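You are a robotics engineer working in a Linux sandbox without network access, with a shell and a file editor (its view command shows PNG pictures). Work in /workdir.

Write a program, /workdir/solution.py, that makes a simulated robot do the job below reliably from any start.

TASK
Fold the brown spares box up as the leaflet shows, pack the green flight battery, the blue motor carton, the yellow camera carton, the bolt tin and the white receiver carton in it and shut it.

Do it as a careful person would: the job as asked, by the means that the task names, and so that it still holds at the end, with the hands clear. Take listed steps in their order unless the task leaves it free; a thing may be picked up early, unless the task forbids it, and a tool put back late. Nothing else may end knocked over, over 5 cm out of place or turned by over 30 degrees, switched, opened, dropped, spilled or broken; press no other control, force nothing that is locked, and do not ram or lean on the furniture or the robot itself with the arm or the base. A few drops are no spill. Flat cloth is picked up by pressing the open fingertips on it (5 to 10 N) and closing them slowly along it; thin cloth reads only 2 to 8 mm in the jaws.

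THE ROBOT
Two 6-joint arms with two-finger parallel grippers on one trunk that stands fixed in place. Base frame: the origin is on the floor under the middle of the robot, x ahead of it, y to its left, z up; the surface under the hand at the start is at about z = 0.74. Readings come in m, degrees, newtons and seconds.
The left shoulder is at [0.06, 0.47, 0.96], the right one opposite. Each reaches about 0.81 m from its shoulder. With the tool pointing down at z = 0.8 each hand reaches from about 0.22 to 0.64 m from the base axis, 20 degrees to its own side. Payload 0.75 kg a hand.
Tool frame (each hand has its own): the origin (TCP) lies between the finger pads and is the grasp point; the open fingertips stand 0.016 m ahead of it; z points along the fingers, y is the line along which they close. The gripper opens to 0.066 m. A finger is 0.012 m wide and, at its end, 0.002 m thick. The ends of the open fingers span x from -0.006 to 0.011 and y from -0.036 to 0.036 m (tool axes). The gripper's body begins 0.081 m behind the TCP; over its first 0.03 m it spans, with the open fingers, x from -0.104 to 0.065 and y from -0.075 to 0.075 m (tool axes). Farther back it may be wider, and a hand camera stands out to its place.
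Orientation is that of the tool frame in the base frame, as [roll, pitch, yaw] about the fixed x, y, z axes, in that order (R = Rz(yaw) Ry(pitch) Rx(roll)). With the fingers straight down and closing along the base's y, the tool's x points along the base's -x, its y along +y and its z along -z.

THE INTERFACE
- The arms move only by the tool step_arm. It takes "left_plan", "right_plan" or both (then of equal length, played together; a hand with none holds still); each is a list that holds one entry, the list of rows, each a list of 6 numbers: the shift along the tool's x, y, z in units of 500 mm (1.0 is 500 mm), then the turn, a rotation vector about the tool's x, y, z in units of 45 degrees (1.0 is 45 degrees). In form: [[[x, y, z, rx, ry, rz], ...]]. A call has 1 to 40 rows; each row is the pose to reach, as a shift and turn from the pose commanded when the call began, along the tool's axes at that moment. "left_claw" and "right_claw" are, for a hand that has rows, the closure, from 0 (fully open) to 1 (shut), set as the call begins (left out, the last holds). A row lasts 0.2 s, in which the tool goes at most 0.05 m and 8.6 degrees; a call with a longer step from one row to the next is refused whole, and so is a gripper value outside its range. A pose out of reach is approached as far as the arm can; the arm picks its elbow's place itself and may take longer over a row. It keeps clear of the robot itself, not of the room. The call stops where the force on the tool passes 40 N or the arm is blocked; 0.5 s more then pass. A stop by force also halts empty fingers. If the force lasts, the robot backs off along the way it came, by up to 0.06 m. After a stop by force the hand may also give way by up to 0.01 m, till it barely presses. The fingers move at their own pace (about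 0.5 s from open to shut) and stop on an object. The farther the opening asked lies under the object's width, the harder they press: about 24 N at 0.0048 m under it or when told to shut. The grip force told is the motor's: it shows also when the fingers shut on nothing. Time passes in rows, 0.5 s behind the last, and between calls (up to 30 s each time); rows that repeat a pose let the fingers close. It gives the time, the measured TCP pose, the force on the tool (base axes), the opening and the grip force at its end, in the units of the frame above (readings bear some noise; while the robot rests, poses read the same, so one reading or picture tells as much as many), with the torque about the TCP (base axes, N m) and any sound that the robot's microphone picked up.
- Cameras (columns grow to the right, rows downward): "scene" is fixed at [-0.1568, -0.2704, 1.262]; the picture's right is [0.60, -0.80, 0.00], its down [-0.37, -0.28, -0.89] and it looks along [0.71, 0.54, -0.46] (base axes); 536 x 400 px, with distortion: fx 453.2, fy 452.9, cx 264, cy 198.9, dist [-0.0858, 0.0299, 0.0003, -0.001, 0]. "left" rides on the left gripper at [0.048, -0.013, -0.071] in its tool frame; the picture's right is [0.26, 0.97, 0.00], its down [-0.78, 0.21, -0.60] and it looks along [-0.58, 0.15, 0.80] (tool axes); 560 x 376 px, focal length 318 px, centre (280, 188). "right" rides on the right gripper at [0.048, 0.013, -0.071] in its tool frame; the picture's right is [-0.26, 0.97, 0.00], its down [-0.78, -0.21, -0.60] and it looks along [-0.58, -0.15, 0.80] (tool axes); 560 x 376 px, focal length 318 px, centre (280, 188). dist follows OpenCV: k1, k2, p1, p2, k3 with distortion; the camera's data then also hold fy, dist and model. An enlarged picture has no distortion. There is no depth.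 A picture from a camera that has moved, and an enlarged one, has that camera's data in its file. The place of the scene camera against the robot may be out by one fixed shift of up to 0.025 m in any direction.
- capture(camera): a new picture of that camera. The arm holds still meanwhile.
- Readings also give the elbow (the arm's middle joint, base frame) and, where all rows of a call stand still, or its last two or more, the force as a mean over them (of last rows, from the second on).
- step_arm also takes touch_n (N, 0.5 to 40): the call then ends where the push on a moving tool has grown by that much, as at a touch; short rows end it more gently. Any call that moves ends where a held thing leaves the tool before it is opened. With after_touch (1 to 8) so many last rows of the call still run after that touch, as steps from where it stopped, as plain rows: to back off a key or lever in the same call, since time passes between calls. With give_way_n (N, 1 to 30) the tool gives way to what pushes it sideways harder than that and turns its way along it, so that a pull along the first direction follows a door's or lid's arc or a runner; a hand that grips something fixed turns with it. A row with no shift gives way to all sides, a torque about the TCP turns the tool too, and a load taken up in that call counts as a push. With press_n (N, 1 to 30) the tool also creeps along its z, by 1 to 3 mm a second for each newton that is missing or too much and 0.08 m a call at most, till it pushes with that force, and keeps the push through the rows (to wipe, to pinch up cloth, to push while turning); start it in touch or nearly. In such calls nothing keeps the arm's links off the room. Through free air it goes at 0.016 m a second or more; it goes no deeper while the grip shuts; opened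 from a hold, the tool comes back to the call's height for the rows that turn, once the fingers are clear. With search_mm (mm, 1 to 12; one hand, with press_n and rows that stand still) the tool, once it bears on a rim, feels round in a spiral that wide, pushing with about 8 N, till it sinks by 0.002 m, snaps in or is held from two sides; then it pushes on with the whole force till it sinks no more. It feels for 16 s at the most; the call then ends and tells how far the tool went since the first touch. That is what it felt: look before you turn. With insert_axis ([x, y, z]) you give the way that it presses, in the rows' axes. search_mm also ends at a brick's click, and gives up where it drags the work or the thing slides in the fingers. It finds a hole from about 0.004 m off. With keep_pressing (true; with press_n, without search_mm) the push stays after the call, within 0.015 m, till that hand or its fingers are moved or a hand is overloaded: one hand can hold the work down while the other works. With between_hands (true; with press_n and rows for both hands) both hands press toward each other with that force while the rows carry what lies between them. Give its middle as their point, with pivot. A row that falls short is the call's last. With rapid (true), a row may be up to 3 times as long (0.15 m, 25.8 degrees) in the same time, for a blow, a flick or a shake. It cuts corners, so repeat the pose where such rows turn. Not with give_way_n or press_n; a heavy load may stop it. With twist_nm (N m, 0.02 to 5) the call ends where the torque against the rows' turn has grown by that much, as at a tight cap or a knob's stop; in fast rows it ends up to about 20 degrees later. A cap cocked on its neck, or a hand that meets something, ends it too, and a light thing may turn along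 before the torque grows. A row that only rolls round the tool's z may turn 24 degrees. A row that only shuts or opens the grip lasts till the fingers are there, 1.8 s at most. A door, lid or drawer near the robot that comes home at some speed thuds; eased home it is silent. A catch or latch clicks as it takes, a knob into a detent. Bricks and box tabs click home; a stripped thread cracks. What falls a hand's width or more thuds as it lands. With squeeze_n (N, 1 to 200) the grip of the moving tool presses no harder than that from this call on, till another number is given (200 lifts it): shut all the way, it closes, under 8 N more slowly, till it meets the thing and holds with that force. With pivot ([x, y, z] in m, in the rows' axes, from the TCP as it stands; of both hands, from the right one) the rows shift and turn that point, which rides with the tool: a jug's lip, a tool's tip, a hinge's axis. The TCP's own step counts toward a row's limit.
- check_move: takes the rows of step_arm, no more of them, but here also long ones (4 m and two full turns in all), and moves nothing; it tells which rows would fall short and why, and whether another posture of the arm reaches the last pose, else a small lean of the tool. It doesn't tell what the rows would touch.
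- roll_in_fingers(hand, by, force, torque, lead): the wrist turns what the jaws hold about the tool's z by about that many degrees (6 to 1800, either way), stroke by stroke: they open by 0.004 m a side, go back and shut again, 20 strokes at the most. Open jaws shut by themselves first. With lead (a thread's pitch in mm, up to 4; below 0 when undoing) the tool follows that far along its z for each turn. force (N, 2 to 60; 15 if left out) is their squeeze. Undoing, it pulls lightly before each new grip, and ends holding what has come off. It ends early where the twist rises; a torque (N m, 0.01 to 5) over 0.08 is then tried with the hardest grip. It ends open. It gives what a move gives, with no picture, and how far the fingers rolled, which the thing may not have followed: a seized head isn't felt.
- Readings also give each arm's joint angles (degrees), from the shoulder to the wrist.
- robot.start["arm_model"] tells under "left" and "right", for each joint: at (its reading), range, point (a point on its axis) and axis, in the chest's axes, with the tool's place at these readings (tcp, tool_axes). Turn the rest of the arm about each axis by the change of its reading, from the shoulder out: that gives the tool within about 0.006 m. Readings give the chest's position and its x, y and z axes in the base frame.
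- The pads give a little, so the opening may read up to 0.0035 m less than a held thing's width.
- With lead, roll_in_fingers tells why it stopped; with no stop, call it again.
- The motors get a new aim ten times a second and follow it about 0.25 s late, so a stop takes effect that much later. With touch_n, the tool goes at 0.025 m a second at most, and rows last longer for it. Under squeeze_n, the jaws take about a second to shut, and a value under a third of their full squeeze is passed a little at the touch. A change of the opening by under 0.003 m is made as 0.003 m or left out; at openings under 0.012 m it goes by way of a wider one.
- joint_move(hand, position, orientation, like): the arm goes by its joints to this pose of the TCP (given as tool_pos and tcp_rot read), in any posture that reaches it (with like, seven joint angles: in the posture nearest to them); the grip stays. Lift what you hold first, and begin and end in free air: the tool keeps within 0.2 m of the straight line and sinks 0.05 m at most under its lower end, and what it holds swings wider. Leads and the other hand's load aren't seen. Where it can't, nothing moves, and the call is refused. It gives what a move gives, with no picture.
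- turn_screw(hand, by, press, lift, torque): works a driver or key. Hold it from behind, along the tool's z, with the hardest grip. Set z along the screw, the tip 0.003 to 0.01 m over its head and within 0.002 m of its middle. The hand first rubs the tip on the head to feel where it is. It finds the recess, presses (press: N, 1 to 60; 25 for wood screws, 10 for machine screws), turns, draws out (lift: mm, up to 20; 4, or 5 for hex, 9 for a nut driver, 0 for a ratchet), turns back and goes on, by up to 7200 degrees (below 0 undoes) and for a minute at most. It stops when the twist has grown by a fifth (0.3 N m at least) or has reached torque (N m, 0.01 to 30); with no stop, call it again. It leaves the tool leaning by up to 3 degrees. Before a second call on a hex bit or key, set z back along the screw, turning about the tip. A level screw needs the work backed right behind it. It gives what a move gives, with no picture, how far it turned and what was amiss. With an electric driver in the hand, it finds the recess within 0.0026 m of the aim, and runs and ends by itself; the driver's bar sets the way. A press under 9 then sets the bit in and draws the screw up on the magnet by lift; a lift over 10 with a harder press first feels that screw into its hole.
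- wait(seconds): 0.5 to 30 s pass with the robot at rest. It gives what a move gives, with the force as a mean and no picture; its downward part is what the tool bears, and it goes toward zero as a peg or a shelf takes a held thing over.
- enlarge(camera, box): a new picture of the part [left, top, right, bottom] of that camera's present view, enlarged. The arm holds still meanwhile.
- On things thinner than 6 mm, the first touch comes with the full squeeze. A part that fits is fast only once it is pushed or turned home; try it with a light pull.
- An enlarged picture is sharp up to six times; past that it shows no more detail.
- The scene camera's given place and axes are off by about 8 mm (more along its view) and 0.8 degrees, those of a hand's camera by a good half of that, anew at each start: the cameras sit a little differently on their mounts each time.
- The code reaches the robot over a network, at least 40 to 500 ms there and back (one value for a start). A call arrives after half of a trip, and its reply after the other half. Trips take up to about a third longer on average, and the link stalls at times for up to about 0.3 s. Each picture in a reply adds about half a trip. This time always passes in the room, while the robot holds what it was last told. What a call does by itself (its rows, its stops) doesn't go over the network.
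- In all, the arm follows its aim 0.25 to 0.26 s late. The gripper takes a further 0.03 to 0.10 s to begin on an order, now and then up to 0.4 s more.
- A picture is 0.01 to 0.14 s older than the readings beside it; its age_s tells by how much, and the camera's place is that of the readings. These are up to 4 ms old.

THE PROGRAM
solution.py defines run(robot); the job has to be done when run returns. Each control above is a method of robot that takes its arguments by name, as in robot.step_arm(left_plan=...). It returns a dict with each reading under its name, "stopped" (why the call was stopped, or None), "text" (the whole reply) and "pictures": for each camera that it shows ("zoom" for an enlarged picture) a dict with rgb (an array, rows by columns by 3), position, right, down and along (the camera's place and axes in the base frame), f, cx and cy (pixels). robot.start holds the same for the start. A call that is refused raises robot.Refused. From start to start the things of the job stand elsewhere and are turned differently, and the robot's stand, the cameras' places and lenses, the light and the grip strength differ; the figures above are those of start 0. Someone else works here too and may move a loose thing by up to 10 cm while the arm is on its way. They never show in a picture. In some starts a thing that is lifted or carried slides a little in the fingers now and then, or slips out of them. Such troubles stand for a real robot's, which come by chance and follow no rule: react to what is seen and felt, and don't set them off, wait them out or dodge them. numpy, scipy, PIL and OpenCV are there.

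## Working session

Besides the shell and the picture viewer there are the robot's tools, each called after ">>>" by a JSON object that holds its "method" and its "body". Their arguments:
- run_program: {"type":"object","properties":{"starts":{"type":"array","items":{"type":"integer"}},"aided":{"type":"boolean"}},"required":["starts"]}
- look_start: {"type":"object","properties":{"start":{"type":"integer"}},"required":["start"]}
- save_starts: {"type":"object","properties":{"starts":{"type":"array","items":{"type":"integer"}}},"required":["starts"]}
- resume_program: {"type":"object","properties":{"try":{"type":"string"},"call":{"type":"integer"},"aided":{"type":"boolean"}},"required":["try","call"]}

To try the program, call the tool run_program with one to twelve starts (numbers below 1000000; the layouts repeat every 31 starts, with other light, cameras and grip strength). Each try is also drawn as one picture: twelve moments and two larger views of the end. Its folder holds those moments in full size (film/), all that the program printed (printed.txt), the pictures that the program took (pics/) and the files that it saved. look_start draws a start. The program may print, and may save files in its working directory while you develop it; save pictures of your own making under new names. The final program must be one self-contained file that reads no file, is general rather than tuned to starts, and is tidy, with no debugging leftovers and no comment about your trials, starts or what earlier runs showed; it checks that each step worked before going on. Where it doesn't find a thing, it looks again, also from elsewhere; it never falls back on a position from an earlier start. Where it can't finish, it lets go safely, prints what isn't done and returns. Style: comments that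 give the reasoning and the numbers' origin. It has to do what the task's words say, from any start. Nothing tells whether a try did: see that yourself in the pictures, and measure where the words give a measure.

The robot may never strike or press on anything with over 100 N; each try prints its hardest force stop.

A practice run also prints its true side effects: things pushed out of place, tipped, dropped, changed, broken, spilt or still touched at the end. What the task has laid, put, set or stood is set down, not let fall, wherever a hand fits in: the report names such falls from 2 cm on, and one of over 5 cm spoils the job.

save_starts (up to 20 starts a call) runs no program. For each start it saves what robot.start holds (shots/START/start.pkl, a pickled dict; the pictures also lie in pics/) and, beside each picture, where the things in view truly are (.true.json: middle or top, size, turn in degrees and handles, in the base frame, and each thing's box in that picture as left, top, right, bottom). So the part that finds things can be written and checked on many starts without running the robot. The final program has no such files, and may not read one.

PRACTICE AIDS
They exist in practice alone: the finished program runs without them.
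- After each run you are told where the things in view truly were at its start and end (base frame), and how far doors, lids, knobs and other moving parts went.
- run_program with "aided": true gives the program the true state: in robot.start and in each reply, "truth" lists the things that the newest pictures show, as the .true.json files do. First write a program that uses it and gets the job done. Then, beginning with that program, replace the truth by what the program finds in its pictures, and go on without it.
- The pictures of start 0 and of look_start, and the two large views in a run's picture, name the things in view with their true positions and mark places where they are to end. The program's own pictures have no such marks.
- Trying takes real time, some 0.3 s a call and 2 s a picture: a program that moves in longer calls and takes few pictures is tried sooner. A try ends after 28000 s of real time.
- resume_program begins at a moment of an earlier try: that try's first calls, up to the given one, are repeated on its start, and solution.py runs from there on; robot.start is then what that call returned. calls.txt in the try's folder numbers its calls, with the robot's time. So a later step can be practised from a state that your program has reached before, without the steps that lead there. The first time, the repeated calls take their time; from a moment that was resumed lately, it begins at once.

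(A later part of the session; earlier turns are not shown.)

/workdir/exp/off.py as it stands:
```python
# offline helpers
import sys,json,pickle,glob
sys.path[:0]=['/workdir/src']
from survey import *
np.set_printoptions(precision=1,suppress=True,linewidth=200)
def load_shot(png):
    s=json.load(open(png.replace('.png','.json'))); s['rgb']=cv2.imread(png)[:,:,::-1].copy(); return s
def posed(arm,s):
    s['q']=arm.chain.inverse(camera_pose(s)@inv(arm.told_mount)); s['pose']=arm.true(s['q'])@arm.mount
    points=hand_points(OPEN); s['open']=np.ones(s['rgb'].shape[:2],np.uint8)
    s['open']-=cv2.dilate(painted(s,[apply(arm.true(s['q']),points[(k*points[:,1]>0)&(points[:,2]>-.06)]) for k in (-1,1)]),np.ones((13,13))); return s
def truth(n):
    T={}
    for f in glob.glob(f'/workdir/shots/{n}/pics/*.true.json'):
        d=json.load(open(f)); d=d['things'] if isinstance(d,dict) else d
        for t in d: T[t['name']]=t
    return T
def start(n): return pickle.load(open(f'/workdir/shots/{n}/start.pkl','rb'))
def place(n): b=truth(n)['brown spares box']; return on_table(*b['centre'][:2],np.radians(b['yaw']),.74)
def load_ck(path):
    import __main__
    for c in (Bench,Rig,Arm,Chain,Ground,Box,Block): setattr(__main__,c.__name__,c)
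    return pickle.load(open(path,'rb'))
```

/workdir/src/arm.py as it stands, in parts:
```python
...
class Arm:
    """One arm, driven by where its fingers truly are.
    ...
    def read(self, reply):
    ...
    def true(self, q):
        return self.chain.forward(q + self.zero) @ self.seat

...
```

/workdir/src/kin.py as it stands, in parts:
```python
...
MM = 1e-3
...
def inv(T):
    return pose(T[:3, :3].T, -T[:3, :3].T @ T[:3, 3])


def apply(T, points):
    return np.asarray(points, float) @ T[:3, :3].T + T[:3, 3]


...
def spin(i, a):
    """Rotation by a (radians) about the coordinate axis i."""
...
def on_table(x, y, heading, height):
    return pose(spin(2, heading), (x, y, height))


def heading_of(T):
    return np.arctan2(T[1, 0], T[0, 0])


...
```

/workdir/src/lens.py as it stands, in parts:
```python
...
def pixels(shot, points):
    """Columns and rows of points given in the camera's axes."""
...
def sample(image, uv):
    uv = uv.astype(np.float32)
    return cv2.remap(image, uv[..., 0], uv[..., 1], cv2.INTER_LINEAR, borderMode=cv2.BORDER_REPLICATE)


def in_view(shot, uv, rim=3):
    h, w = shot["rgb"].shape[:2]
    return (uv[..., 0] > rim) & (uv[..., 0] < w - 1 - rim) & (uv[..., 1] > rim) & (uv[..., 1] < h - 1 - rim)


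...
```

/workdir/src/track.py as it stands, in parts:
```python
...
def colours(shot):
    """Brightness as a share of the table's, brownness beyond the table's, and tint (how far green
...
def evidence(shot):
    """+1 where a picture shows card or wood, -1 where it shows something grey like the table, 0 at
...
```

View /workdir/m0.png

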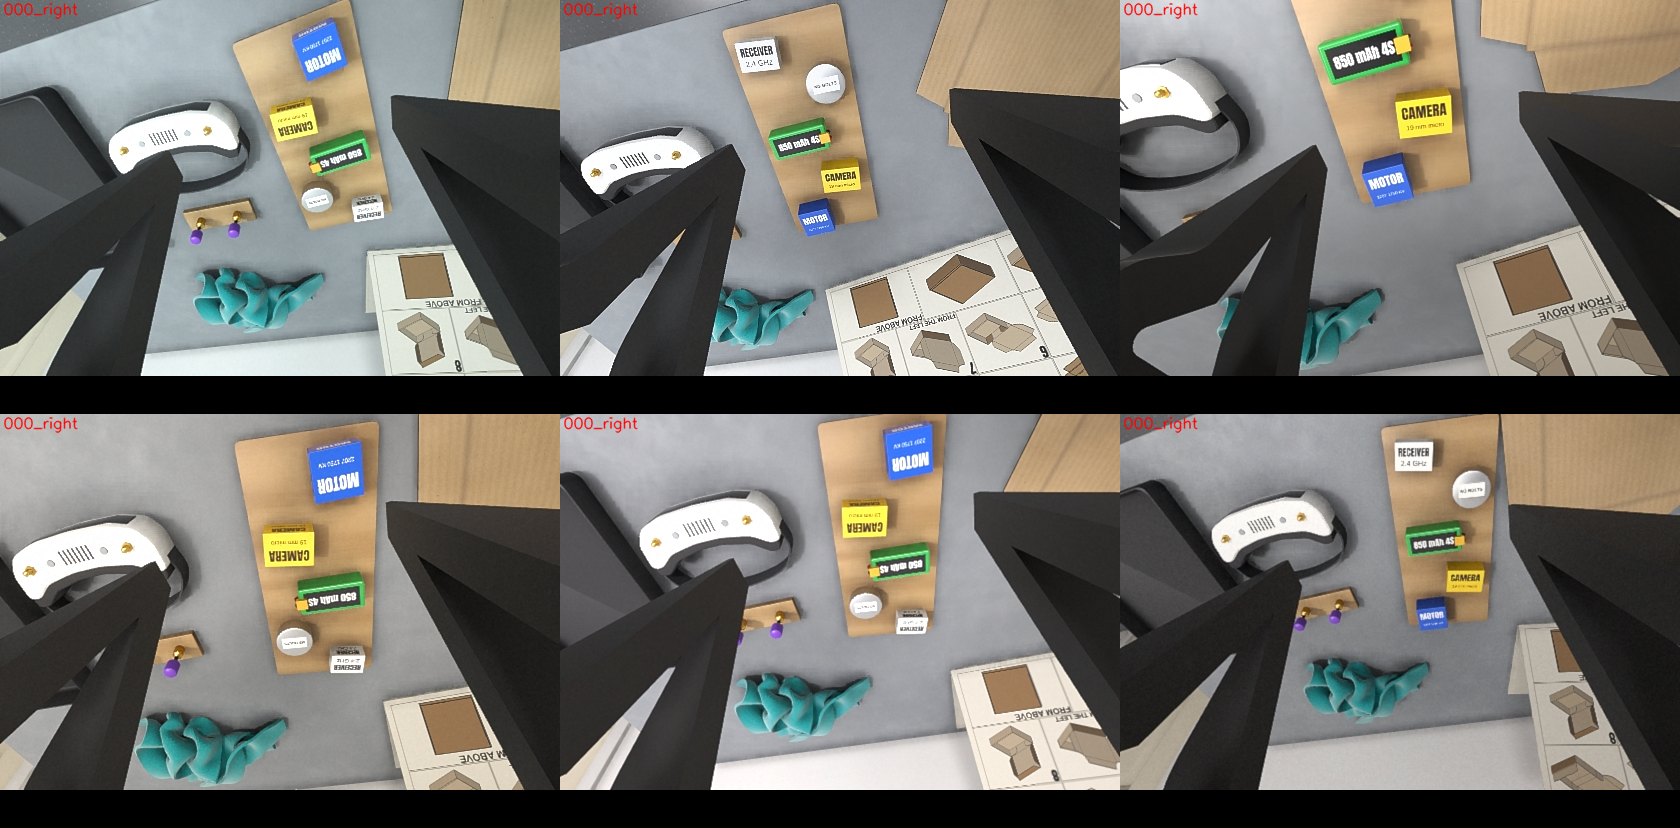

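```bash
cd /workdir && for r in 045 047 048 054; do echo "## $r"; cat runs/${r}_start6/log.txt | sed 's/np.float64//g; s/  */ /g; s/L[BF]E=[-0-9]* //g; s/R[BF]E=[-0-9]* //g' | cut -c1-170 | head -34; done; grep -n "down" runs/048_start6/detail.txt runs/047_start6/detail.txt runs/063_start6/detail.txt | cut -c1-170
```

```text
## 045
pin [-1.9 -5.3 19.5] [ 0.3 0.4 -0.9]
[192 345s] held 66 [-1, 0, 95] w=2.0 F=[-2. 2. 4.] tip=[ 0.6 -157.5 33.1]: IW=73 WT=4 box 472,347,1 174.0
[193 350s] most w=2.0 F=[-9. 10. 5.] tip=[ -0.6 -58.5 71.9]: FW=88 IW=64 LS=71 WT=4 box 472,347,1 174.0
[194 353s] back w=2.0 F=[12. -4. -4.] tip=[ -1.4 -108.7 72.6]: FW=49 IW=73 WT=4 box 471,347,2 174.0
[198 355s] raised: FW=43 IW=72 WT=4 box 471,347,2 174.0
CHECKPOINT u 198
[201 362s] x 45 w=46.0 F=[12. 6. -5.] tip=[ -0.9 -119.1 55.1]: FW=56 IW=82 WT=4 box 471,347,2 174.0
[202 364s] x 30 w=46.0 F=[12. 5. -5.] tip=[ -1.1 -103.9 55.5]: FW=65 IW=85 WT=4 box 471,347,1 174.0
[203 365s] x 15 w=46.0 F=[12. 5. -4.] tip=[ -1.4 -90. 56.1]: FW=71 IW=85 LS=70 WT=5 box 471,347,1 174.0
[204 366s] x 1 w=46.4 F=[12. 7. -3.] tip=[ -1.5 -78.9 56.5]: FW=84 IW=76 LS=70 WT=3 box 471,347,1 175.0
[206 368s] z 40 w=38.6 F=[4. 1. 9.] tip=[ -2.4 -71.3 56.8]: FW=96 IW=74 LS=74 WT=3 box 472,347,1 174.0
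[207 370s] z 38 w=34.3 F=[-5. -1. 31.] tip=[ -3.3 -69. 59.6]: FW=96 IW=75 LS=75 WT=6 box 473,347,1 174.0
 STOP 209 row 3 (left hand): the force on the tool passed its limit a
## 047
[162 287s] held 20 -1 0 w=2.3 F=[0. 1. 6.] tip=[ 104.4 -126.3 31.7]: RS=84 box 461,375,2 166.0
[163 293s] most w=2.3 F=[12. -0. -6.] tip=[ 79.6 -52.6 36.3]: RS=85 box 462,375,3 166.0 t1
[164 296s] back w=2.3 F=[-10. -0. 1.] tip=[ 60.9 -93.1 35.8]: RS=86 box 462,376,2 166.0
[167 299s] right front ear []: RS=83 box 462,376,2 166.0
[172 310s] held 15 -1 0 w=2.3 F=[4. 0. 6.] tip=[-101.8 -128.6 30.7]: LS=83 box 462,376,2 166.0
[173 316s] most w=2.3 F=[-15. 1. 2.] tip=[-76.8 -53.2 34. ]: LS=85 box 463,375,2 166.0
[174 319s] back w=2.3 F=[-15. -1. 2.] tip=[-57.9 -94.1 35.3]: LS=85 box 463,376,2 166.0
[177 321s] left front ear []: LS=84 box 463,376,2 166.0
CHECKPOINT e 178
== inner wall 1 0 20
[196 346s] inner wall [0.4, 0.9, 4.9, 25.7, 47.6, 13.4, 13.1, 13.1]: IW=9 WT=4 box 462,374,2 166.0
[206 360s] inner wall [13.1, 13.1, 39.0, 65.9, 48.9, 25.7, 25.7]: IW=20 WT=6 box 461,371,2 166.0
[216 374s] inner wall [25.7, 25.8, 53.4, 80.7, 69.5, 34.3, 34.3]: IW=27 WT=7 box 460,368,2 166.0
[226 388s] inner wall [34.3, 36.0, 63.6, 91.4, 86.5, 27.3, 32.9]: IW=27 WT=6 box 459,365,2 166.0
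[237 404s] inner wall [32.9, 37.8, 60.7, 91.9, 82.6, 24.9, 34.6, 34.6]: IW=29 WT=6 box 458,362,2 166.0
## 048
== inner wall 1 0 20
[195 343s] inner wall [0.9, 1.0, 5.4, 25.8, 47.7, 11.5, 11.5]: IW=4 LS=84 RS=82 WT=8 box 460,372,2 166.0
 STOP 201 row 7 (left hand): the held thing left the tool; the comman
[205 357s] inner wall [11.5, 11.8, 38.9, 65.5, 24.4, 24.4]: IW=7 WT=18 box 456,356,10 167.0 t2
 STOP 212 row 7 (left hand): the held thing left the tool; the comman
[216 373s] inner wall [24.3, 24.8, 55.7, 84.1, 38.3, 38.3]: FW=-2 IW=9 LS=82 WT=29 box 437,344,9 170.0 t2
[231 395s] inner wall [38.0, 38.6, 68.9, 105.0, 120.8, 132.3, 117.3, 94.9, 61.8, 52.5, 52.5]: IW=8 WT=44 box 424,347,2 172.0
[243 412s] inner wall [52.5, 53.1, 92.8, 127.0, 133.3, 116.1, 93.5, 77.1, 77.1]: IW=10 WT=67 box 425,347,2 172.0
CHECKPOINT i 244
[254 425s] held 68 [-1, 0, 95] w=2.0 F=[3. 2. 8.] tip=[ -0.2 -153.2 40.6]: IW=11 WT=67 box 426,349,2 172.0
[255 430s] most w=2.0 F=[-5. 10. 5.] tip=[ -2.3 -53.9 68.6]: FW=86 IW=8 LS=79 RS=80 WT=64 box 426,349,2 172.0
[256 432s] back w=2.0 F=[11. -5. -5.] tip=[ -2.1 -101.9 72.8]: FW=46 IW=10 LS=80 WT=71 box 426,349,2 172.0
[259 435s] raised: FW=42 IW=10 LS=80 WT=68 box 426,349,2 172.0
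CHECKPOINT u 259
[262 441s] x 45 w=46.0 F=[12. 6. -5.] tip=[ -0.1 -119.2 55.8]: FW=51 IW=10 WT=72 box 426,350,2 172.0
[263 443s] x 30 w=46.0 F=[11. 6. -5.] tip=[ -0.9 -104.6 55.3]: FW=56 IW=10 WT=79 box 426,350,2 172.0
[264 444s] x 15 w=46.0 F=[8. 9. 2.] tip=[ -0.7 -93.8 58.8]: FW=65 IW=11 LS=78 WT=73 box 426,350,1 172.0
[265 445s] x 1 w=45.6 F=[8. 7. 4.] tip=[ -2.3 -80.1 63.1]: FW=82 IW=10 LS=78 RS=78 WT=60 box 426,349,1 172.0
[267 448s] z 40 w=37.8 F=[7. 3. 8.] tip=[ -3.8 -75.7 55.5]: FW=87 IW=14 LS=82 RS=82 WT=69 box 426,349,1 172.0
[268 450s] z 38 w=33.5 F=[-0. 2. 15.] tip=[ -4.1 -77.9 50.5]: FW=86 IW=14 LS=89 RS=89 WT=85 box 426,349,1 172.0
[270 451s] z 30 w=29.6 F=[-12. 5. 36.] tip=[ -4.4 -84. 49.4]: FW=82 IW=14 LS=90 RS=90 WT=91 box 426,349,1 172.0
 STOP 271 row 2 (left hand): the force on the tool passed its limit a
## 054
[271 456s] z 12 r 2 in [-33. 11.6] out [ 2.9 12.7] g 0.2 w=35.9 F=[ 6. -2. -5.] tip=[ 1. -76.1 13.7]: FW=90 IW=49 LS=90 RS=90 WT=98 box 427,350,1 172.0
[272 458s] z 3.5 r 2 in [-33. 0.7] out [2.5 1.9] g 0.7 w=35.5 F=[ 0. -1. 4.] tip=[ 2.5 -76. 2.8]: FW=90 IW=52 LS=90 RS=90 WT=97 box 427,350,1 172.0
[274 460s] z 3 r 2 in [-23.3 0.2] out [1.6 1. ] g 22.4 w=25.0 F=[-1. -1. 6.] tip=[ 2.8 -80.4 2.1]: FW=89 IW=68 LS=90 RS=90 WT=93 box 427,350,1 172.0
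[275 461s] z 3 r 0 in [-17.7 1. ] out [1.4 1. ] g 22.8 w=19.1 F=[-5. -2. 0.] tip=[ 2.4 -83.1 2.5]: FW=89 IW=88 LS=90 RS=90 WT=80 box 427,350,1 172.0
[277 463s] z 2 r -6 in [-8. 1.8] out [0.5 1. ] g 21.9 w=8.6 F=[-11. -0. 4.] tip=[ 2.7 -87.6 2.9]: FW=90 IW=108 LS=89 L=-2 LF=3 RS=89 WT=72 box 427,349,7 172.0 t4
[278 464s] z 3 r 2 in [-7.4 1.8] out [1.2 2.1] g 21.5 w=8.6 F=[10. 0. -5.] tip=[ 2.6 -87.9 3.4]: FW=90 IW=104 LS=89 RS=89 WT=77 box 428,350,2 172.0
 TXT 280 heard: click, click
[280 466s] open w=30.4 F=[10. -2. -6.] tip=[ 1.9 -86.8 3.8]: FW=90 IW=98 LS=89 RS=89 WT=81 box 428,350,2 172.0
[282 468s] rolled: FW=90 IW=98 LS=89 WT=81 box 428,350,2 172.0
CHECKPOINT f 282
runs/048_start6/detail.txt:2:188 333s down -2.8: a=0.9 in=[-3.2 -1.7] out=[61.8 -4.6] w=65.1 g=0.1 F=[ 4. 28.] mv=0 78 78
runs/048_start6/detail.txt:9:198 348s down 0.0: a=11.5 in=[-7.4 -1.2] out=[57.3 -1.4] w=64.7 g=0.0 F=[-1. 21.] mv=-0 78 78
runs/048_start6/detail.txt:15:209 364s down 0.0: a=24.3 in=[-12.5  -1.3] out=[53.4 -1.5] w=65.9 g=0.1 F=[ 4. 25.] mv=1 78 78
runs/048_start6/detail.txt:21:220 380s down 0.0: a=38.0 in=[-17.2  -1. ] out=[48.3 -1.1] w=65.5 g=0.1 F=[ 1. 24.] mv=-0 78 77
runs/048_start6/detail.txt:32:234 400s down 0.0: a=52.5 in=[-27.3  -0.9] out=[38.6 -1.1] w=65.9 g=0.0 F=[ 1. 29.] mv=0 78 77
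runs/047_start6/detail.txt:2:188 334s down -2.8: a=0.4 in=[-3.4 -1.8] out=[61.7 -4.8] w=65.1 g=0.0 F=[ 2. 26.] mv=0 78 78
runs/047_start6/detail.txt:10:199 350s down 0.0: a=13.1 in=[-8.1 -1.3] out=[55.5 -1.2] w=63.6 g=0.1 F=[ 1. 24.] mv=0 78 78
runs/047_start6/detail.txt:17:209 364s down 0.0: a=25.7 in=[-12.2  -1.5] out=[53.3 -1.5] w=65.5 g=0.0 F=[ 4. 26.] mv=0 78 77
runs/047_start6/detail.txt:24:219 379s down 0.0: a=34.3 in=[-16.3  -1.3] out=[49.6 -1.3] w=65.9 g=0.1 F=[ 1. 23.] mv=-0 78 77
runs/047_start6/detail.txt:31:229 393s down 0.0: a=32.9 in=[-15.8  -1.3] out=[50.1 -1.3] w=65.9 g=0.0 F=[ 1. 25.] mv=0 78 77
runs/063_start6/detail.txt:2:535 745s down 0.0: a=42.2 in=[-28.9   0.5] out=[37.   0.2] w=65.9 g=0.0 F=[-0. 29.] mv=-0 81 82
```

```bash
cd /workdir/exp && python3 - <<'E'
from off import *
crops=[]
for n in range(31):
    d=json.load(open(f'/workdir/shots/{n}/pics/000_right.true.json')); d=d['things'] if isinstance(d,dict) else d; T={t['name']:t for t in d}
    s=load_shot(f'/workdir/shots/{n}/pics/000_right.png'); s['open']=np.ones(s['rgb'].shape[:2],np.uint8); light,brown,tint=colours(s); out=[]
    for k in ('bolt tin','white receiver carton'):
        if k in T and 'box' in T[k]:
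            l,t,r,b=T[k]['box']; cx,cy=(l+r)//2,(t+b)//2; w=(r-l)//3
            if 40<cx<520 and 40<cy<336:
                out.append((np.percentile(light[cy-w:cy+w,cx-w:cx+w],[10,30,50,90]).round(2),np.median(brown[cy-w:cy+w,cx-w:cx+w]).round(2))); crops.append(cv2.resize(s['rgb'][cy-36:cy+36,cx-36:cx+36],(108,108)))
    if n<14: print(n,*out)
crops=crops[:42]
while len(crops)%14: crops.append(crops[0]*0)
cv2.imwrite('/workdir/m0.png',np.vstack([np.hstack(crops[i:i+14]) for i in range(0,len(crops),14)])[:,:,::-1])
E
cd ..; ls runs/064_start6/pics | tail -30 | tr '\n' ' '
```

```text
0 (array([0.8, 1.3, 1.4, 1.6]), np.float32(0.03)) (array([0.7, 1. , 1.2, 1.6]), np.float32(0.03))
1 (array([0.9, 1.3, 1.4, 1.7]), np.float32(0.02)) (array([0.6, 0.9, 1.1, 1.6]), np.float32(0.02))
2 (array([1. , 1.4, 1.4, 1.6]), np.float32(0.0)) (array([0.7, 0.9, 1.2, 1.6]), np.float32(0.0))
3
4 (array([1.2, 1.4, 1.5, 1.7]), np.float32(0.01)) (array([0.7, 0.9, 1.2, 1.6]), np.float32(0.02))
5 (array([0.5, 1.2, 1.3, 1.4]), np.float32(0.02)) (array([0.6, 0.8, 1.1, 1.5]), np.float32(0.02))
6 (array([0.8, 1.3, 1.4, 1.5]), np.float32(0.01)) (array([0.7, 0.8, 1.1, 1.5]), np.float32(0.01))
7 (array([1.2, 1.4, 1.5, 1.7]), np.float32(0.02)) (array([0.4, 0.7, 0.8, 1.1]), np.float32(0.04))
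8 (array([0.9, 1.4, 1.5, 1.6]), np.float32(0.02)) (array([0.6, 0.9, 1.1, 1.6]), np.float32(0.02))
9 (array([0.8, 1.3, 1.4, 1.6]), np.float32(0.01)) (array([0.6, 0.8, 1.1, 1.6]), np.float32(0.01))
10 (array([1.2, 1.4, 1.5, 1.8]), np.float32(0.01)) (array([0.8, 1.1, 1.4, 1.8]), np.float32(0.0))
11
12 (array([0.8, 1.3, 1.4, 1.6]), np.float32(0.01)) (array([0.6, 0.8, 1.1, 1.5]), np.float32(0.02))
13 (array([1.3, 1.5, 1.6, 1.6]), np.float32(0.01)) (array([0.9, 1.1, 1.4, 1.6]), np.float32(0.02))
625_scene.json 625_scene.png 637_scene.json 637_scene.png 647_left.json 647_left.png 648_scene.json 648_scene.png 658_left.json 658_left.png 659_scene.json 659_scene.png 671_scene.json 671_scene.png 681_left.json 681_left.png 682_scene.json 682_scene.png 694_scene.json 694_scene.png 704_left.json 704_left.png 705_scene.json 705_scene.png 717_scene.json 717_scene.png 729_scene.json 729_scene.png 739_left.json 739_left.png 
```

View /workdir/m0.png

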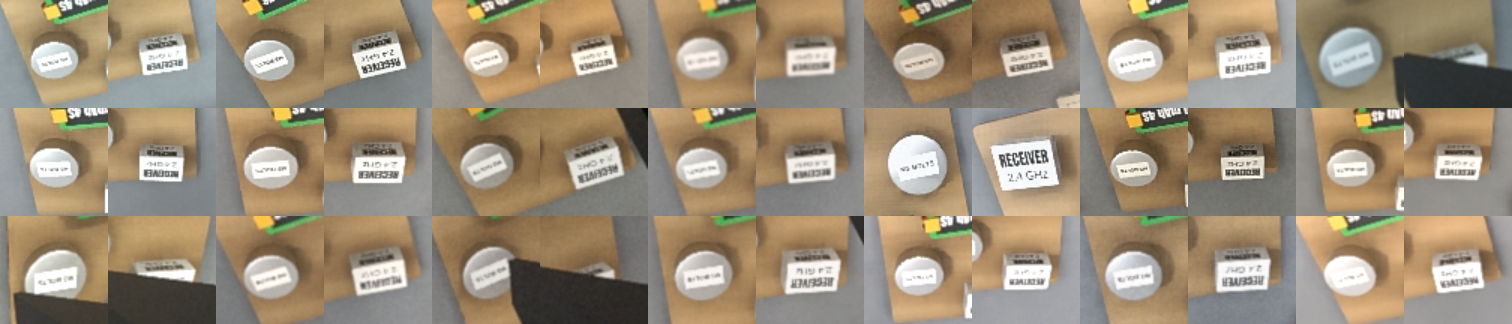

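```bash
cd /workdir && cat > src/goods.py <<'E'
from track import *
# ---------------------------------------------------------------- finding the goods

class Block:
    """Something box-shaped that stands on its 'place'."""

    def __init__(self, place, size):
        self.place, self.size = place, np.array(size, float)

    def distance(self, points):
        d = np.abs(apply(inv(self.place), points) - self.size * Z / 2) - self.size / 2
        return np.linalg.norm(np.maximum(d, 0), axis=-1) + np.minimum(d.max(-1), 0)


# Length, width and height (mm) and hue (degrees; None for white or bare metal), as pictures show them.
TIN = "bolt tin"
GOODS = {
    "green flight battery": ((75, 34, 29), 132),
    "blue motor carton": ((44, 44, 27), 224),
    "yellow camera carton": ((50, 36, 26), 55),
    TIN: ((45, 45, 20), None),
    "white receiver carton": ((42, 30, 20), None),
}
BOARD = 6 * MM  # thickness of the wooden board that they come on


def paint(shot, hue):
    """1 where a picture has this hue; for None, where it is grey and brighter than the table, as
    the tops of the tin (1.3 to 1.5 times) and of the white carton (1.6) are."""
    if hue is None:
        light, brown, tint = colours(shot)
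        return np.float32(np.clip((light - 1.1) / 0.16, 0, 1) * (np.abs(brown) < 0.05) * (np.abs(tint) < 0.06))
    h, s, v = cv2.split(cv2.cvtColor(np.float32(cv2.GaussianBlur(shot["rgb"], (3, 3), 0)), cv2.COLOR_RGB2HSV))
    return np.float32((np.abs(h - hue) < (15 if hue < 90 else 24)) & (s > 0.45) & (v > 40))


def match(shot, name, size, foot, around, reach, cell, headings):
    """Lay the picture on a level plane through the thing and slide its outline over that, up to
    'reach' from 'around'. A coloured thing shows its sides too, a bright one only its top.
    Returns the share of the outline that is filled, less that of a rim round it, and the place."""
    hue, half = GOODS[name][1], int(0.06 / cell)
    steps = np.arange(-int(reach / cell) - half, int(reach / cell) + half + 1) * cell
    level = foot + size[2] * (1 if hue is None else 0.5)
    plane = np.dstack(np.meshgrid(around[0] + steps, around[1] + steps, level, indexing="ij"))
    points = apply(inv(shot["pose"]), plane)
    uv = pixels(shot, points)
    seen = in_view(shot, uv) & (points[..., 2] > 0.05)

    def disc(diameter):
        return cv2.getStructuringElement(cv2.MORPH_ELLIPSE, (int(diameter / cell) | 1,) * 2)

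    # Closing fills the print; the battery's black label is 24 mm wide.
    image = cv2.morphologyEx(sample(paint(shot, hue) * shot["open"], uv) * seen, cv2.MORPH_CLOSE, disc(0.013 if hue is None else 0.027))
    ray = np.r_[around[:2], level] - shot["pose"][:3, 3]
    aside = ray[:2] / ray[2] * (foot + size[2] - level)
    angles = np.radians(range(0, 360, 10) if name == TIN else range(45, 360, 90))
    outline = np.c_[np.cos(angles), np.sin(angles)] * size[:2] / (2 if name == TIN else np.sqrt(2))
    found = []
    for heading in headings[:1] if name == TIN else headings:
        corners = outline @ spin(2, heading)[:2, :2].T
        cells = np.vstack([corners + aside, corners - aside])[:, ::-1] / cell + half
        inside = cv2.fillConvexPoly(np.zeros((2 * half + 1,) * 2, np.uint8), cv2.convexHull(np.int32(cells * 16)), 1, shift=4)
        rim = cv2.dilate(inside, disc(0.014)) - inside
        fits = cv2.matchTemplate(image, np.float32(inside / inside.sum() - rim / rim.sum()), cv2.TM_CCORR)
        found.append((fits.max(), heading, np.unravel_index(fits.argmax(), fits.shape)))
    share, heading, (i, j) = max(found)
    return share, on_table(*plane[i + half, j + half, :2], heading, foot)


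def spot(shot, name, size, table, around=None, reach=0.3):
    """The thing as this picture shows it, or None."""
    around = shot["pose"][:3, 3] if around is None else around
    _, place = match(shot, name, size, table, around, reach, 3 * MM, np.radians(range(0, 180, 15)))
    angles = np.radians(range(0, 360, 10))
    ring = apply(place, np.c_[np.cos(angles), np.sin(angles), 0 * angles] * (size / 2 + 0.012))
    foot = table + BOARD * ((sample(evidence(shot), pixels(shot, apply(inv(shot["pose"]), ring))[None]) > 0.5).mean() > 0.3)
    share, place = match(shot, name, size, foot, place[:3, 3], 0.012, MM, heading_of(place) + np.radians(range(-30, 31, 2)))
    for other, (its_size, hue) in GOODS.items():  # the tin and the white carton differ in shape only
        if hue == GOODS[name][1] and other != name:
            if match(shot, other, np.array(its_size) * MM, foot, place[:3, 3], 0.008, MM, np.radians(range(0, 180, 6)))[0] > share:
                return -share, None
    return share, Block(place, size)
E
cd exp; cat > o4.py <<'E'
from off import *
from goods import *
import time
for n in range(0,31):
    T=truth(n); s=load_shot(f'/workdir/shots/{n}/pics/000_right.png'); A=Arm('right',start(n)); posed(A,s); out=[]; t0=time.time()
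    for name,(size,h) in GOODS.items():
        share,b=spot(s,name,np.array(size)*MM,.74)
        t=T.get(name)
        if b is None or t is None or share<.3: out.append('%.2f %14s'%(share,'')); continue
        d=(b.place[:2,3]-t['centre'][:2])*1000; a=(np.degrees(heading_of(b.place))-t['yaw']+45)%90-45
        out.append('%.2f %3.0f %3.0f %3.0f %d '%(share,*d,a,round((b.place[2,3]-.74)*1000)))
    print('%2d'%n,'|'.join(out),'%.1f'%(time.time()-t0))
E
python3 o4.py
```

```text
 0 0.58  -9  12  -4 6 |0.86  -5  10   0 6 |0.61  -5   9  30 6 |0.83 -10  11 -35 6 |-0.71                2.5
 1 0.62   7  -3  10 6 |0.90   5  -4   1 6 |0.60   5  -5  25 6 |0.86   5  -6 -40 6 |0.93   8  -6   0 6  2.0
 2 0.20               |0.82   7  -6   9 6 |0.78  13  -6  -2 6 |0.87   7   3 -34 6 |-0.68                2.1
 3 0.00               |0.00               |0.00               |-0.46               |0.54 -312 -620  -8 0  2.0
 4 0.25               |0.82   4  10   2 6 |0.82  10  10   4 6 |0.88   6  15 -26 6 |-0.70                2.4
 5 0.27               |0.81   8   9   4 6 |0.59  16  14  30 6 |-0.18               |0.26                1.8
 6 0.36  34  -3   1 6 |0.86  29  -7  -2 6 |0.61  35  -8  37 6 |0.82  45  -6 -28 6 |-0.63                1.9
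 7 0.71   3  -6  -6 6 |0.00               |0.09               |0.81   0  -5 -36 6 |-0.71                1.9
 8 0.31  -2 -11 -11 6 |0.87   1  -7  -4 6 |0.62  -1 -11  27 6 |0.91  -6 -15 -21 6 |0.93  -3 -18  -2 6  2.1
 9 0.33  17   4   7 6 |0.88  13   5  -1 6 |0.58  15   1  27 6 |0.85  18  -2 -23 6 |-0.68                2.0
10 0.66   8  -5  -7 6 |0.22               |0.87  11  -9   3 6 |0.81   7  -5 -41 6 |0.87   5  -2   1 6  1.9
11 0.00               |0.00               |0.00               |-0.54               |0.68 -234 -592  -7 0  1.9
12 0.29               |0.86   8   7   2 6 |0.62   7   8  37 6 |-0.71               |0.91  -3  16   2 6  2.6
13 0.37   3 -12   6 6 |0.90   7 -18  -3 6 |0.87   6 -14   1 6 |0.87   2  -9 -29 6 |0.94   1  -7  -3 6  3.0
14 0.29               |0.90 -19  -5   2 6 |0.88 -20  -5  -2 6 |0.74 -32   3 -24 6 |-0.71                2.8
15 0.28               |0.84  10  12   0 6 |0.76   8   8  -6 6 |0.73   2   3 -24 6 |-0.70                1.9
16 0.67 -17  17 -10 6 |0.00               |0.16               |-0.62               |0.69 -192 -255  -4 0  2.1
17 0.31   5   6  -8 6 |0.81   6   1   2 6 |0.61   8   0  30 6 |0.89   4   5 -35 6 |0.91   4   6   1 6  2.6
18 0.63   9 -26  -3 6 |0.00               |0.68  16 -28   2 6 |0.80   9 -29 -39 6 |-0.79                2.8
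19 0.26               |0.21               |0.88  28  -9  -1 6 |0.88  32  -6 -23 6 |-0.68                1.8
20 0.31  -5   1   9 6 |0.88  -6   2   3 6 |0.84  -5  -1  -3 6 |0.84 -10  -3 -23 6 |-0.69                2.3
21 0.68  -7   5   8 6 |0.00               |0.90  -5   1   1 6 |0.83 -11   5 -25 6 |0.93 -12   5   0 6  2.5
22 0.20               |0.80  -9  15  -1 6 |0.76 -11  11  -2 6 |0.83 -18   6 -37 6 |0.92 -12   2  -7 6  2.1
23 0.18               |0.86   6   6  -3 6 |0.75  12   2   2 6 |0.83   4   4 -18 6 |-0.70                1.9
24 0.72  14  -2   8 6 |0.87  17   5  -1 6 |0.58  13   5  40 6 |-0.46               |0.51 116 -158  -4 0  1.9
25 0.28               |0.13               |0.87 -17  -2  -3 6 |0.80 -27  -6 -27 6 |0.88 -26 -10  -2 6  2.1
26 0.77  -2   2  -3 6 |0.00               |0.80  -4  -3   0 6 |0.95  -4  -4 -26 6 |0.81   0  -2   1 6  1.9
27 0.00               |0.00               |0.00               |-0.59               |0.71 -218 -559   2 0  3.4
28 0.28               |0.88 -15  31   0 6 |0.64 -14  28 -24 6 |0.79 -15  22 -20 6 |0.94 -14  22   3 6  2.5
29 0.24               |0.54  -1  -7  21 6 |0.58 -10  -9  25 6 |-0.70               |0.87 -20 -24  -4 6  2.5
30 0.64  -4  13   7 6 |0.02               |0.84   1   8   7 6 |0.86  -4  13 -30 6 |0.92  -5  15   0 6  3.7
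```

```bash
cd /workdir && python3 - <<'E'
import re
t=open('src/goods.py').read()
old=t[t.index("    # Closing fills the print"):t.index("    ray = np.r_")]
new='''    # The print leaves holes and notches in the paint; the hull of each small patch is free of them.
    image = sample(paint(shot, hue) * shot["open"], uv) * seen
    image = cv2.morphologyEx(np.uint8(image > 0.35), cv2.MORPH_CLOSE, disc(0.008))
    for patch in cv2.findContours(image, cv2.RETR_EXTERNAL, cv2.CHAIN_APPROX_SIMPLE)[0]:
        if cv2.minEnclosingCircle(patch)[1] * cell < 0.06:
            cv2.fillConvexPoly(image, cv2.convexHull(patch), 1)
'''
t=t.replace(old,new).replace("cv2.matchTemplate(image,","cv2.matchTemplate(np.float32(image),")
open('src/goods.py','w').write(t)
E
cd exp; python3 o4.py | cut -c1-125
```

```text
 0 0.63 -10  12  -4 6 |0.86  -5  10  -4 6 |0.60  -6  10  30 6 |0.90 -11  11 -35 6 |-0.73                2.0
 1 0.75   6  -2   9 6 |0.93   5  -4  -1 6 |0.61   6  -7  21 6 |0.96   5  -6 -40 6 |0.86   8  -6   0 6  2.3
 2 0.47  -8   5 -21 6 |0.86   6  -6  -1 6 |0.64  11  -6  31 6 |0.95   7   3 -34 6 |-0.70                1.9
 3 0.00               |0.00               |0.00               |-0.42               |0.67 -251 -360   7 0  2.0
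 4 0.51   1  18   4 6 |0.86   4  10   2 6 |0.60   8  11  37 6 |0.95   6  15 -26 6 |-0.71                3.1
 5 0.54   9  26  -8 6 |0.85   8   8   4 6 |0.65  16  14  30 6 |0.66 -243 -118 -31 0 |0.34 -87   8  44 0  2.0
 6 0.63  34  -3   5 6 |0.86  28  -7  -1 6 |0.59  34  -9 -38 6 |0.80  45  -6 -28 6 |-0.63                1.9
 7 0.76   1  -2  -3 6 |0.00               |0.11               |0.87  -1  -6 -36 6 |-0.72                2.0
 8 0.56 -11  -4 -27 6 |0.92   1  -7  -4 6 |0.61  -1 -11  27 6 |0.96  -6 -15 -21 6 |0.93  -3 -18   0 6  2.0
 9 0.61  15   4   7 6 |0.90  12   5  -2 6 |0.59  14   1 -31 6 |0.91  18  -2 -23 6 |-0.66                2.0
10 0.73   8  -5  -7 6 |0.30               |0.56  10  -9 -36 6 |0.91   7  -5 -41 6 |-0.76                2.1
11 0.00               |0.00               |0.00               |-0.59               |0.68 -233 -590 -11 0  1.9
12 0.54  -1  12  -4 6 |0.89   4   7   0 6 |0.63   6  10  37 6 |-0.76               |0.94  -3  16   2 6  1.8
13 0.55  -6 -15  26 6 |0.95   7 -18  -3 6 |0.80   7 -14   3 6 |0.92   2  -9 -29 6 |0.93   0  -7  -2 6  1.8
14 0.53 -39   5 -16 6 |0.93 -19  -5   2 6 |0.63 -20  -5  35 6 |0.81 -34   3 -24 6 |0.89 -35   2   2 6  2.0
15 0.54   7   8   8 6 |0.88  10  12   1 6 |0.59   7   8 -34 6 |0.85   0   3 -24 6 |-0.75                2.8
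16 0.71 -18  14  -8 6 |0.00               |0.13               |-0.66               |0.76 -80 -49  21 6  1.9
17 0.55   5   5  -6 6 |0.83   7   1   1 6 |0.61   8  -0  30 6 |0.94   4   5 -35 6 |0.86   4   7  -1 6  2.0
18 0.68   9 -27  -3 6 |0.00               |0.72  14 -29   4 6 |0.87   8 -30 -39 6 |-0.78                2.1
19 0.24               |0.29               |0.88  27  -9  -1 6 |0.88  31  -6 -23 6 |-0.64                2.0
20 0.57  -8   0   9 6 |0.92  -6   2   0 6 |0.58  -5  -1 -33 6 |0.92 -10  -3 -23 6 |-0.71                2.5
21 0.74 -10   7   6 6 |0.00               |0.89  -6  -0   1 6 |0.88 -12   5 -25 6 |0.93 -12   5   2 6  2.0
22 0.48 -25  14 -27 6 |0.84  -9  14  -2 6 |0.83 -12  12  -6 6 |0.87 -19   6 -37 6 |0.93 -12   2  -7 6  2.2
23 0.46  -1   7  -5 6 |0.87   5   6  -1 6 |0.83  11   2   2 6 |0.92   4   3 -18 6 |-0.71                2.2
24 0.76  13   3   8 6 |0.90  17   5  -1 6 |0.59  13   4  40 6 |-0.59               |0.75 154 109  17 6  1.8
25 0.52 -18  -2   9 6 |0.16               |0.58 -17  -1  38 6 |-0.80               |0.82 -26 -10  -4 6  1.8
26 0.84  -3   2  -3 6 |0.00               |0.80  -4  -4   0 6 |0.94  -4  -4 -26 6 |-0.66                1.9
27 0.00               |0.00               |0.00               |-0.61               |0.69 -218 -558   2 0  2.0
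28 0.54 -16  23   4 6 |0.92 -15  31   2 6 |0.65 -13  29 -30 6 |0.86 -16  21 -20 6 |0.96 -14  22   3 6  2.1
29 0.28               |0.57  -1  -7  19 6 |0.59 -11  -9  25 6 |0.80   8  47 -40 6 |-0.73                2.1
30 0.73  -5  13   7 6 |0.02               |0.87   0   8   4 6 |0.92  -5  13 -30 6 |0.87  -6  15   4 6  2.3
```

```bash
cd /workdir/exp && python3 - <<'E'
from off import *
from goods import *
rows=[]
for n in (0,13,20,2):
    s=load_shot(f'/workdir/shots/{n}/pics/000_right.png'); s['open']=np.ones(s['rgb'].shape[:2],np.uint8)
    m=np.dstack([paint(s,55)+paint(s,None),paint(s,132)+paint(s,55)+paint(s,None),paint(s,224)+paint(s,None)]).clip(0,1)*255
    x=150 if n==13 else 220
    rows.append(np.vstack([s['rgb'][:250,x:x+190],np.uint8(m)[:250,x:x+190]]))
cv2.imwrite('/workdir/m0.png',cv2.resize(np.hstack(rows)[:,:,::-1],None,fx=1.6,fy=1.6))
s=load_shot('/workdir/shots/20/pics/000_right.png'); hsv=cv2.cvtColor(np.float32(s['rgb']),cv2.COLOR_RGB2HSV)
print(hsv[104,290:335:4].round(1).T, hsv[138:168:2,330].round(1).T)
E
```

```text
[[ 58.9  60.   60.   60.   60.   59.6  59.6  59.6  60.   57.5  29.5  30. ]
 [  0.7   0.6   0.6   0.6   0.6   0.7   0.7   0.7   0.7   0.6   0.4   0.4]
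 [255.  255.  255.  255.  255.  255.  255.  255.  255.  255.  123.  140. ]] [[113.2 118.3 127.5 130.2 131.2  60.    0.    0.    0.  320.    0.  110.  126.   99.7  37. ]
 [  0.5   0.6   0.5   0.5   0.4   0.    0.    0.    0.    0.    0.    0.1   0.5   0.4   0.4]
 [117.  120.  206.  216.  108.   72.   93.  162.  133.   77.   73.   72.  128.  191.  173. ]]
```

View /workdir/m0.png

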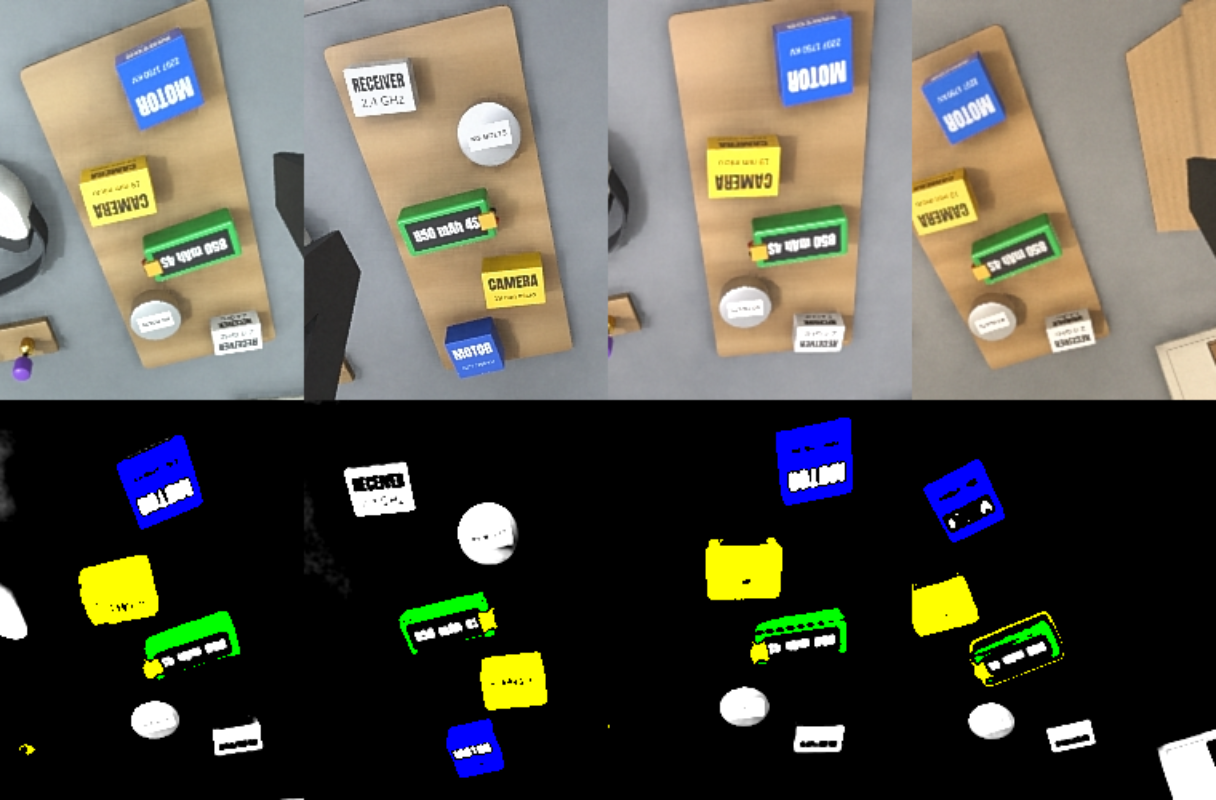

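```bash
cd /workdir && python3 - <<'E'
t=open('src/goods.py').read()
t=t.replace('''# Length, width and height (mm) and hue (degrees; None for white or bare metal), as pictures show them.''','''# Length, width and height (mm) as pictures show them, and the paint: the range of its hue (degrees)
# and its least saturation; None for white or bare metal.''')
t=t.replace('29), 132)','29), (95, 158, 0.22))').replace('27), 224)','27), (205, 248, 0.42))').replace('26), 55)','26), (42, 68, 0.53))')
t=t.replace("(np.abs(h - hue) < (15 if hue < 90 else 24)) & (s > 0.45) & (v > 40)","(h > hue[0]) & (h < hue[1]) & (s > hue[2]) & (v > 50)")
t=t.replace("heading_of(place) + np.radians(range(-30, 31, 2))","np.radians(range(0, 180, 2))")
open('src/goods.py','w').write(t)
E
cd exp; python3 o4.py | cut -c1-125 | sed -n '1,3p;5,11p;13,16p;18,27p;29,31p'
```

```text
 0 0.87  -6  13  -2 6 |0.87  -5  10   3 6 |0.85 -11  11   2 6 |0.90 -11  11  -5 6 |-0.73                4.6
 1 0.85   5  -3   3 6 |0.94   5  -3  -2 6 |0.93   5  -5  -1 6 |0.96   5  -6 -10 6 |0.86   8  -6   0 6  4.7
 2 0.77   5   3  -5 6 |0.88   6  -7   4 6 |0.84  12  -6   7 6 |0.95   7   3  -4 6 |-0.70                4.6
 4 0.82   3  14   1 6 |0.87   4  10   2 6 |0.83   9  10   9 6 |0.95   6  15   4 6 |-0.71                4.6
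 5 0.81  12  25   2 6 |0.87   7   9   7 6 |0.93  16  13   4 6 |0.66 -243 -118  -1 0 |0.34 -87   8 -45 0  5.0
 6 0.87  38  -3   5 6 |0.89  28  -7  -2 6 |0.84  28  -6   7 6 |0.80  45  -6   2 6 |-0.63                4.7
 7 0.83   3  -5  -3 6 |0.00               |0.09               |0.87  -1  -6  -6 6 |-0.72                5.4
 8 0.83  -2 -12  -8 6 |0.92   1  -7  -3 6 |0.95  -1 -11  -2 6 |0.96  -6 -15   9 6 |0.94  -3 -18  -3 6  6.6
 9 0.87  19   4  -2 6 |0.90  11   5  -1 6 |0.85  16   1 -10 6 |0.91  18  -2   7 6 |-0.66                4.9
10 0.81   7  -5  -4 6 |0.30               |0.91  11  -9   4 6 |0.91   7  -5 -11 6 |-0.76                5.0
12 0.79  -1  13  -3 6 |0.88   4   7   0 6 |0.90   6   9   5 6 |-0.76               |0.94  -3  16   2 6  4.7
13 0.83   3 -13   4 6 |0.94   7 -18  -3 6 |0.90   7 -14   0 6 |0.92   2  -9   1 6 |0.93   0  -7  -3 6  6.5
14 0.78 -26  -1  -7 6 |0.93 -19  -5   2 6 |0.90 -18  -5   1 6 |0.81 -34   3   6 6 |0.89 -35   2   2 6  4.7
15 0.83   6   9   3 6 |0.89  10  12  -2 6 |0.84   9   8  -9 6 |0.85   0   3   6 6 |-0.74                4.7
17 0.82   4   5  -4 6 |0.83   7   1   1 6 |0.95   8   0   2 6 |0.94   4   5  -5 6 |0.86   4   7  -1 6  4.2
18 0.76   9 -29   6 6 |0.00               |0.72  14 -28   4 6 |0.87   8 -30  -9 6 |-0.78                4.3
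19 0.34  23 -21   2 6 |0.29               |0.88  28  -9  -2 6 |0.88  31  -6   7 6 |-0.64                4.3
20 0.84  -6   1   4 6 |0.92  -6   2  -1 6 |0.85  -4   0  -8 6 |0.92 -10  -3   7 6 |-0.71                4.3
21 0.83  -8   5   6 6 |0.00               |0.91  -5   2   4 6 |0.88 -12   5   5 6 |0.93 -12   5   1 6  4.4
22 0.76 -11  11   4 6 |0.85  -9  14  -3 6 |0.60 -15  13  -2 6 |0.87 -19   6  -7 6 |0.93 -12   2  -7 6  4.2
23 0.78   6   6  -7 6 |0.87   6   6   0 6 |0.81   9   3   1 6 |0.92   4   3  12 6 |-0.72                4.2
24 0.80  13   0   6 6 |0.94  16   5   1 6 |0.90  13   4  -2 6 |-0.59               |0.75 154 109  17 6  4.1
25 0.81 -19  -2   4 6 |0.16               |0.93 -16  -0  -2 6 |-0.80               |0.82 -26 -10  -3 6  4.2
26 0.91  -3   2  -3 6 |0.00               |0.80  -4  -3   1 6 |0.94  -4  -4   4 6 |-0.66                4.2
28 0.83 -15  24   5 6 |0.92 -15  31   4 6 |0.91 -12  30  -1 6 |0.86 -16  21  10 6 |0.96 -14  22   2 6  4.8
29 0.43 -16 -17  -3 6 |0.58  -2  -6  14 6 |0.89 -10  -9  -1 6 |0.80   8  47 -10 6 |-0.72                4.8
30 0.85  -4  13   7 6 |0.02               |0.88   1   8   7 6 |0.92  -5  13   0 6 |0.87  -6  15   4 6  4.3
```

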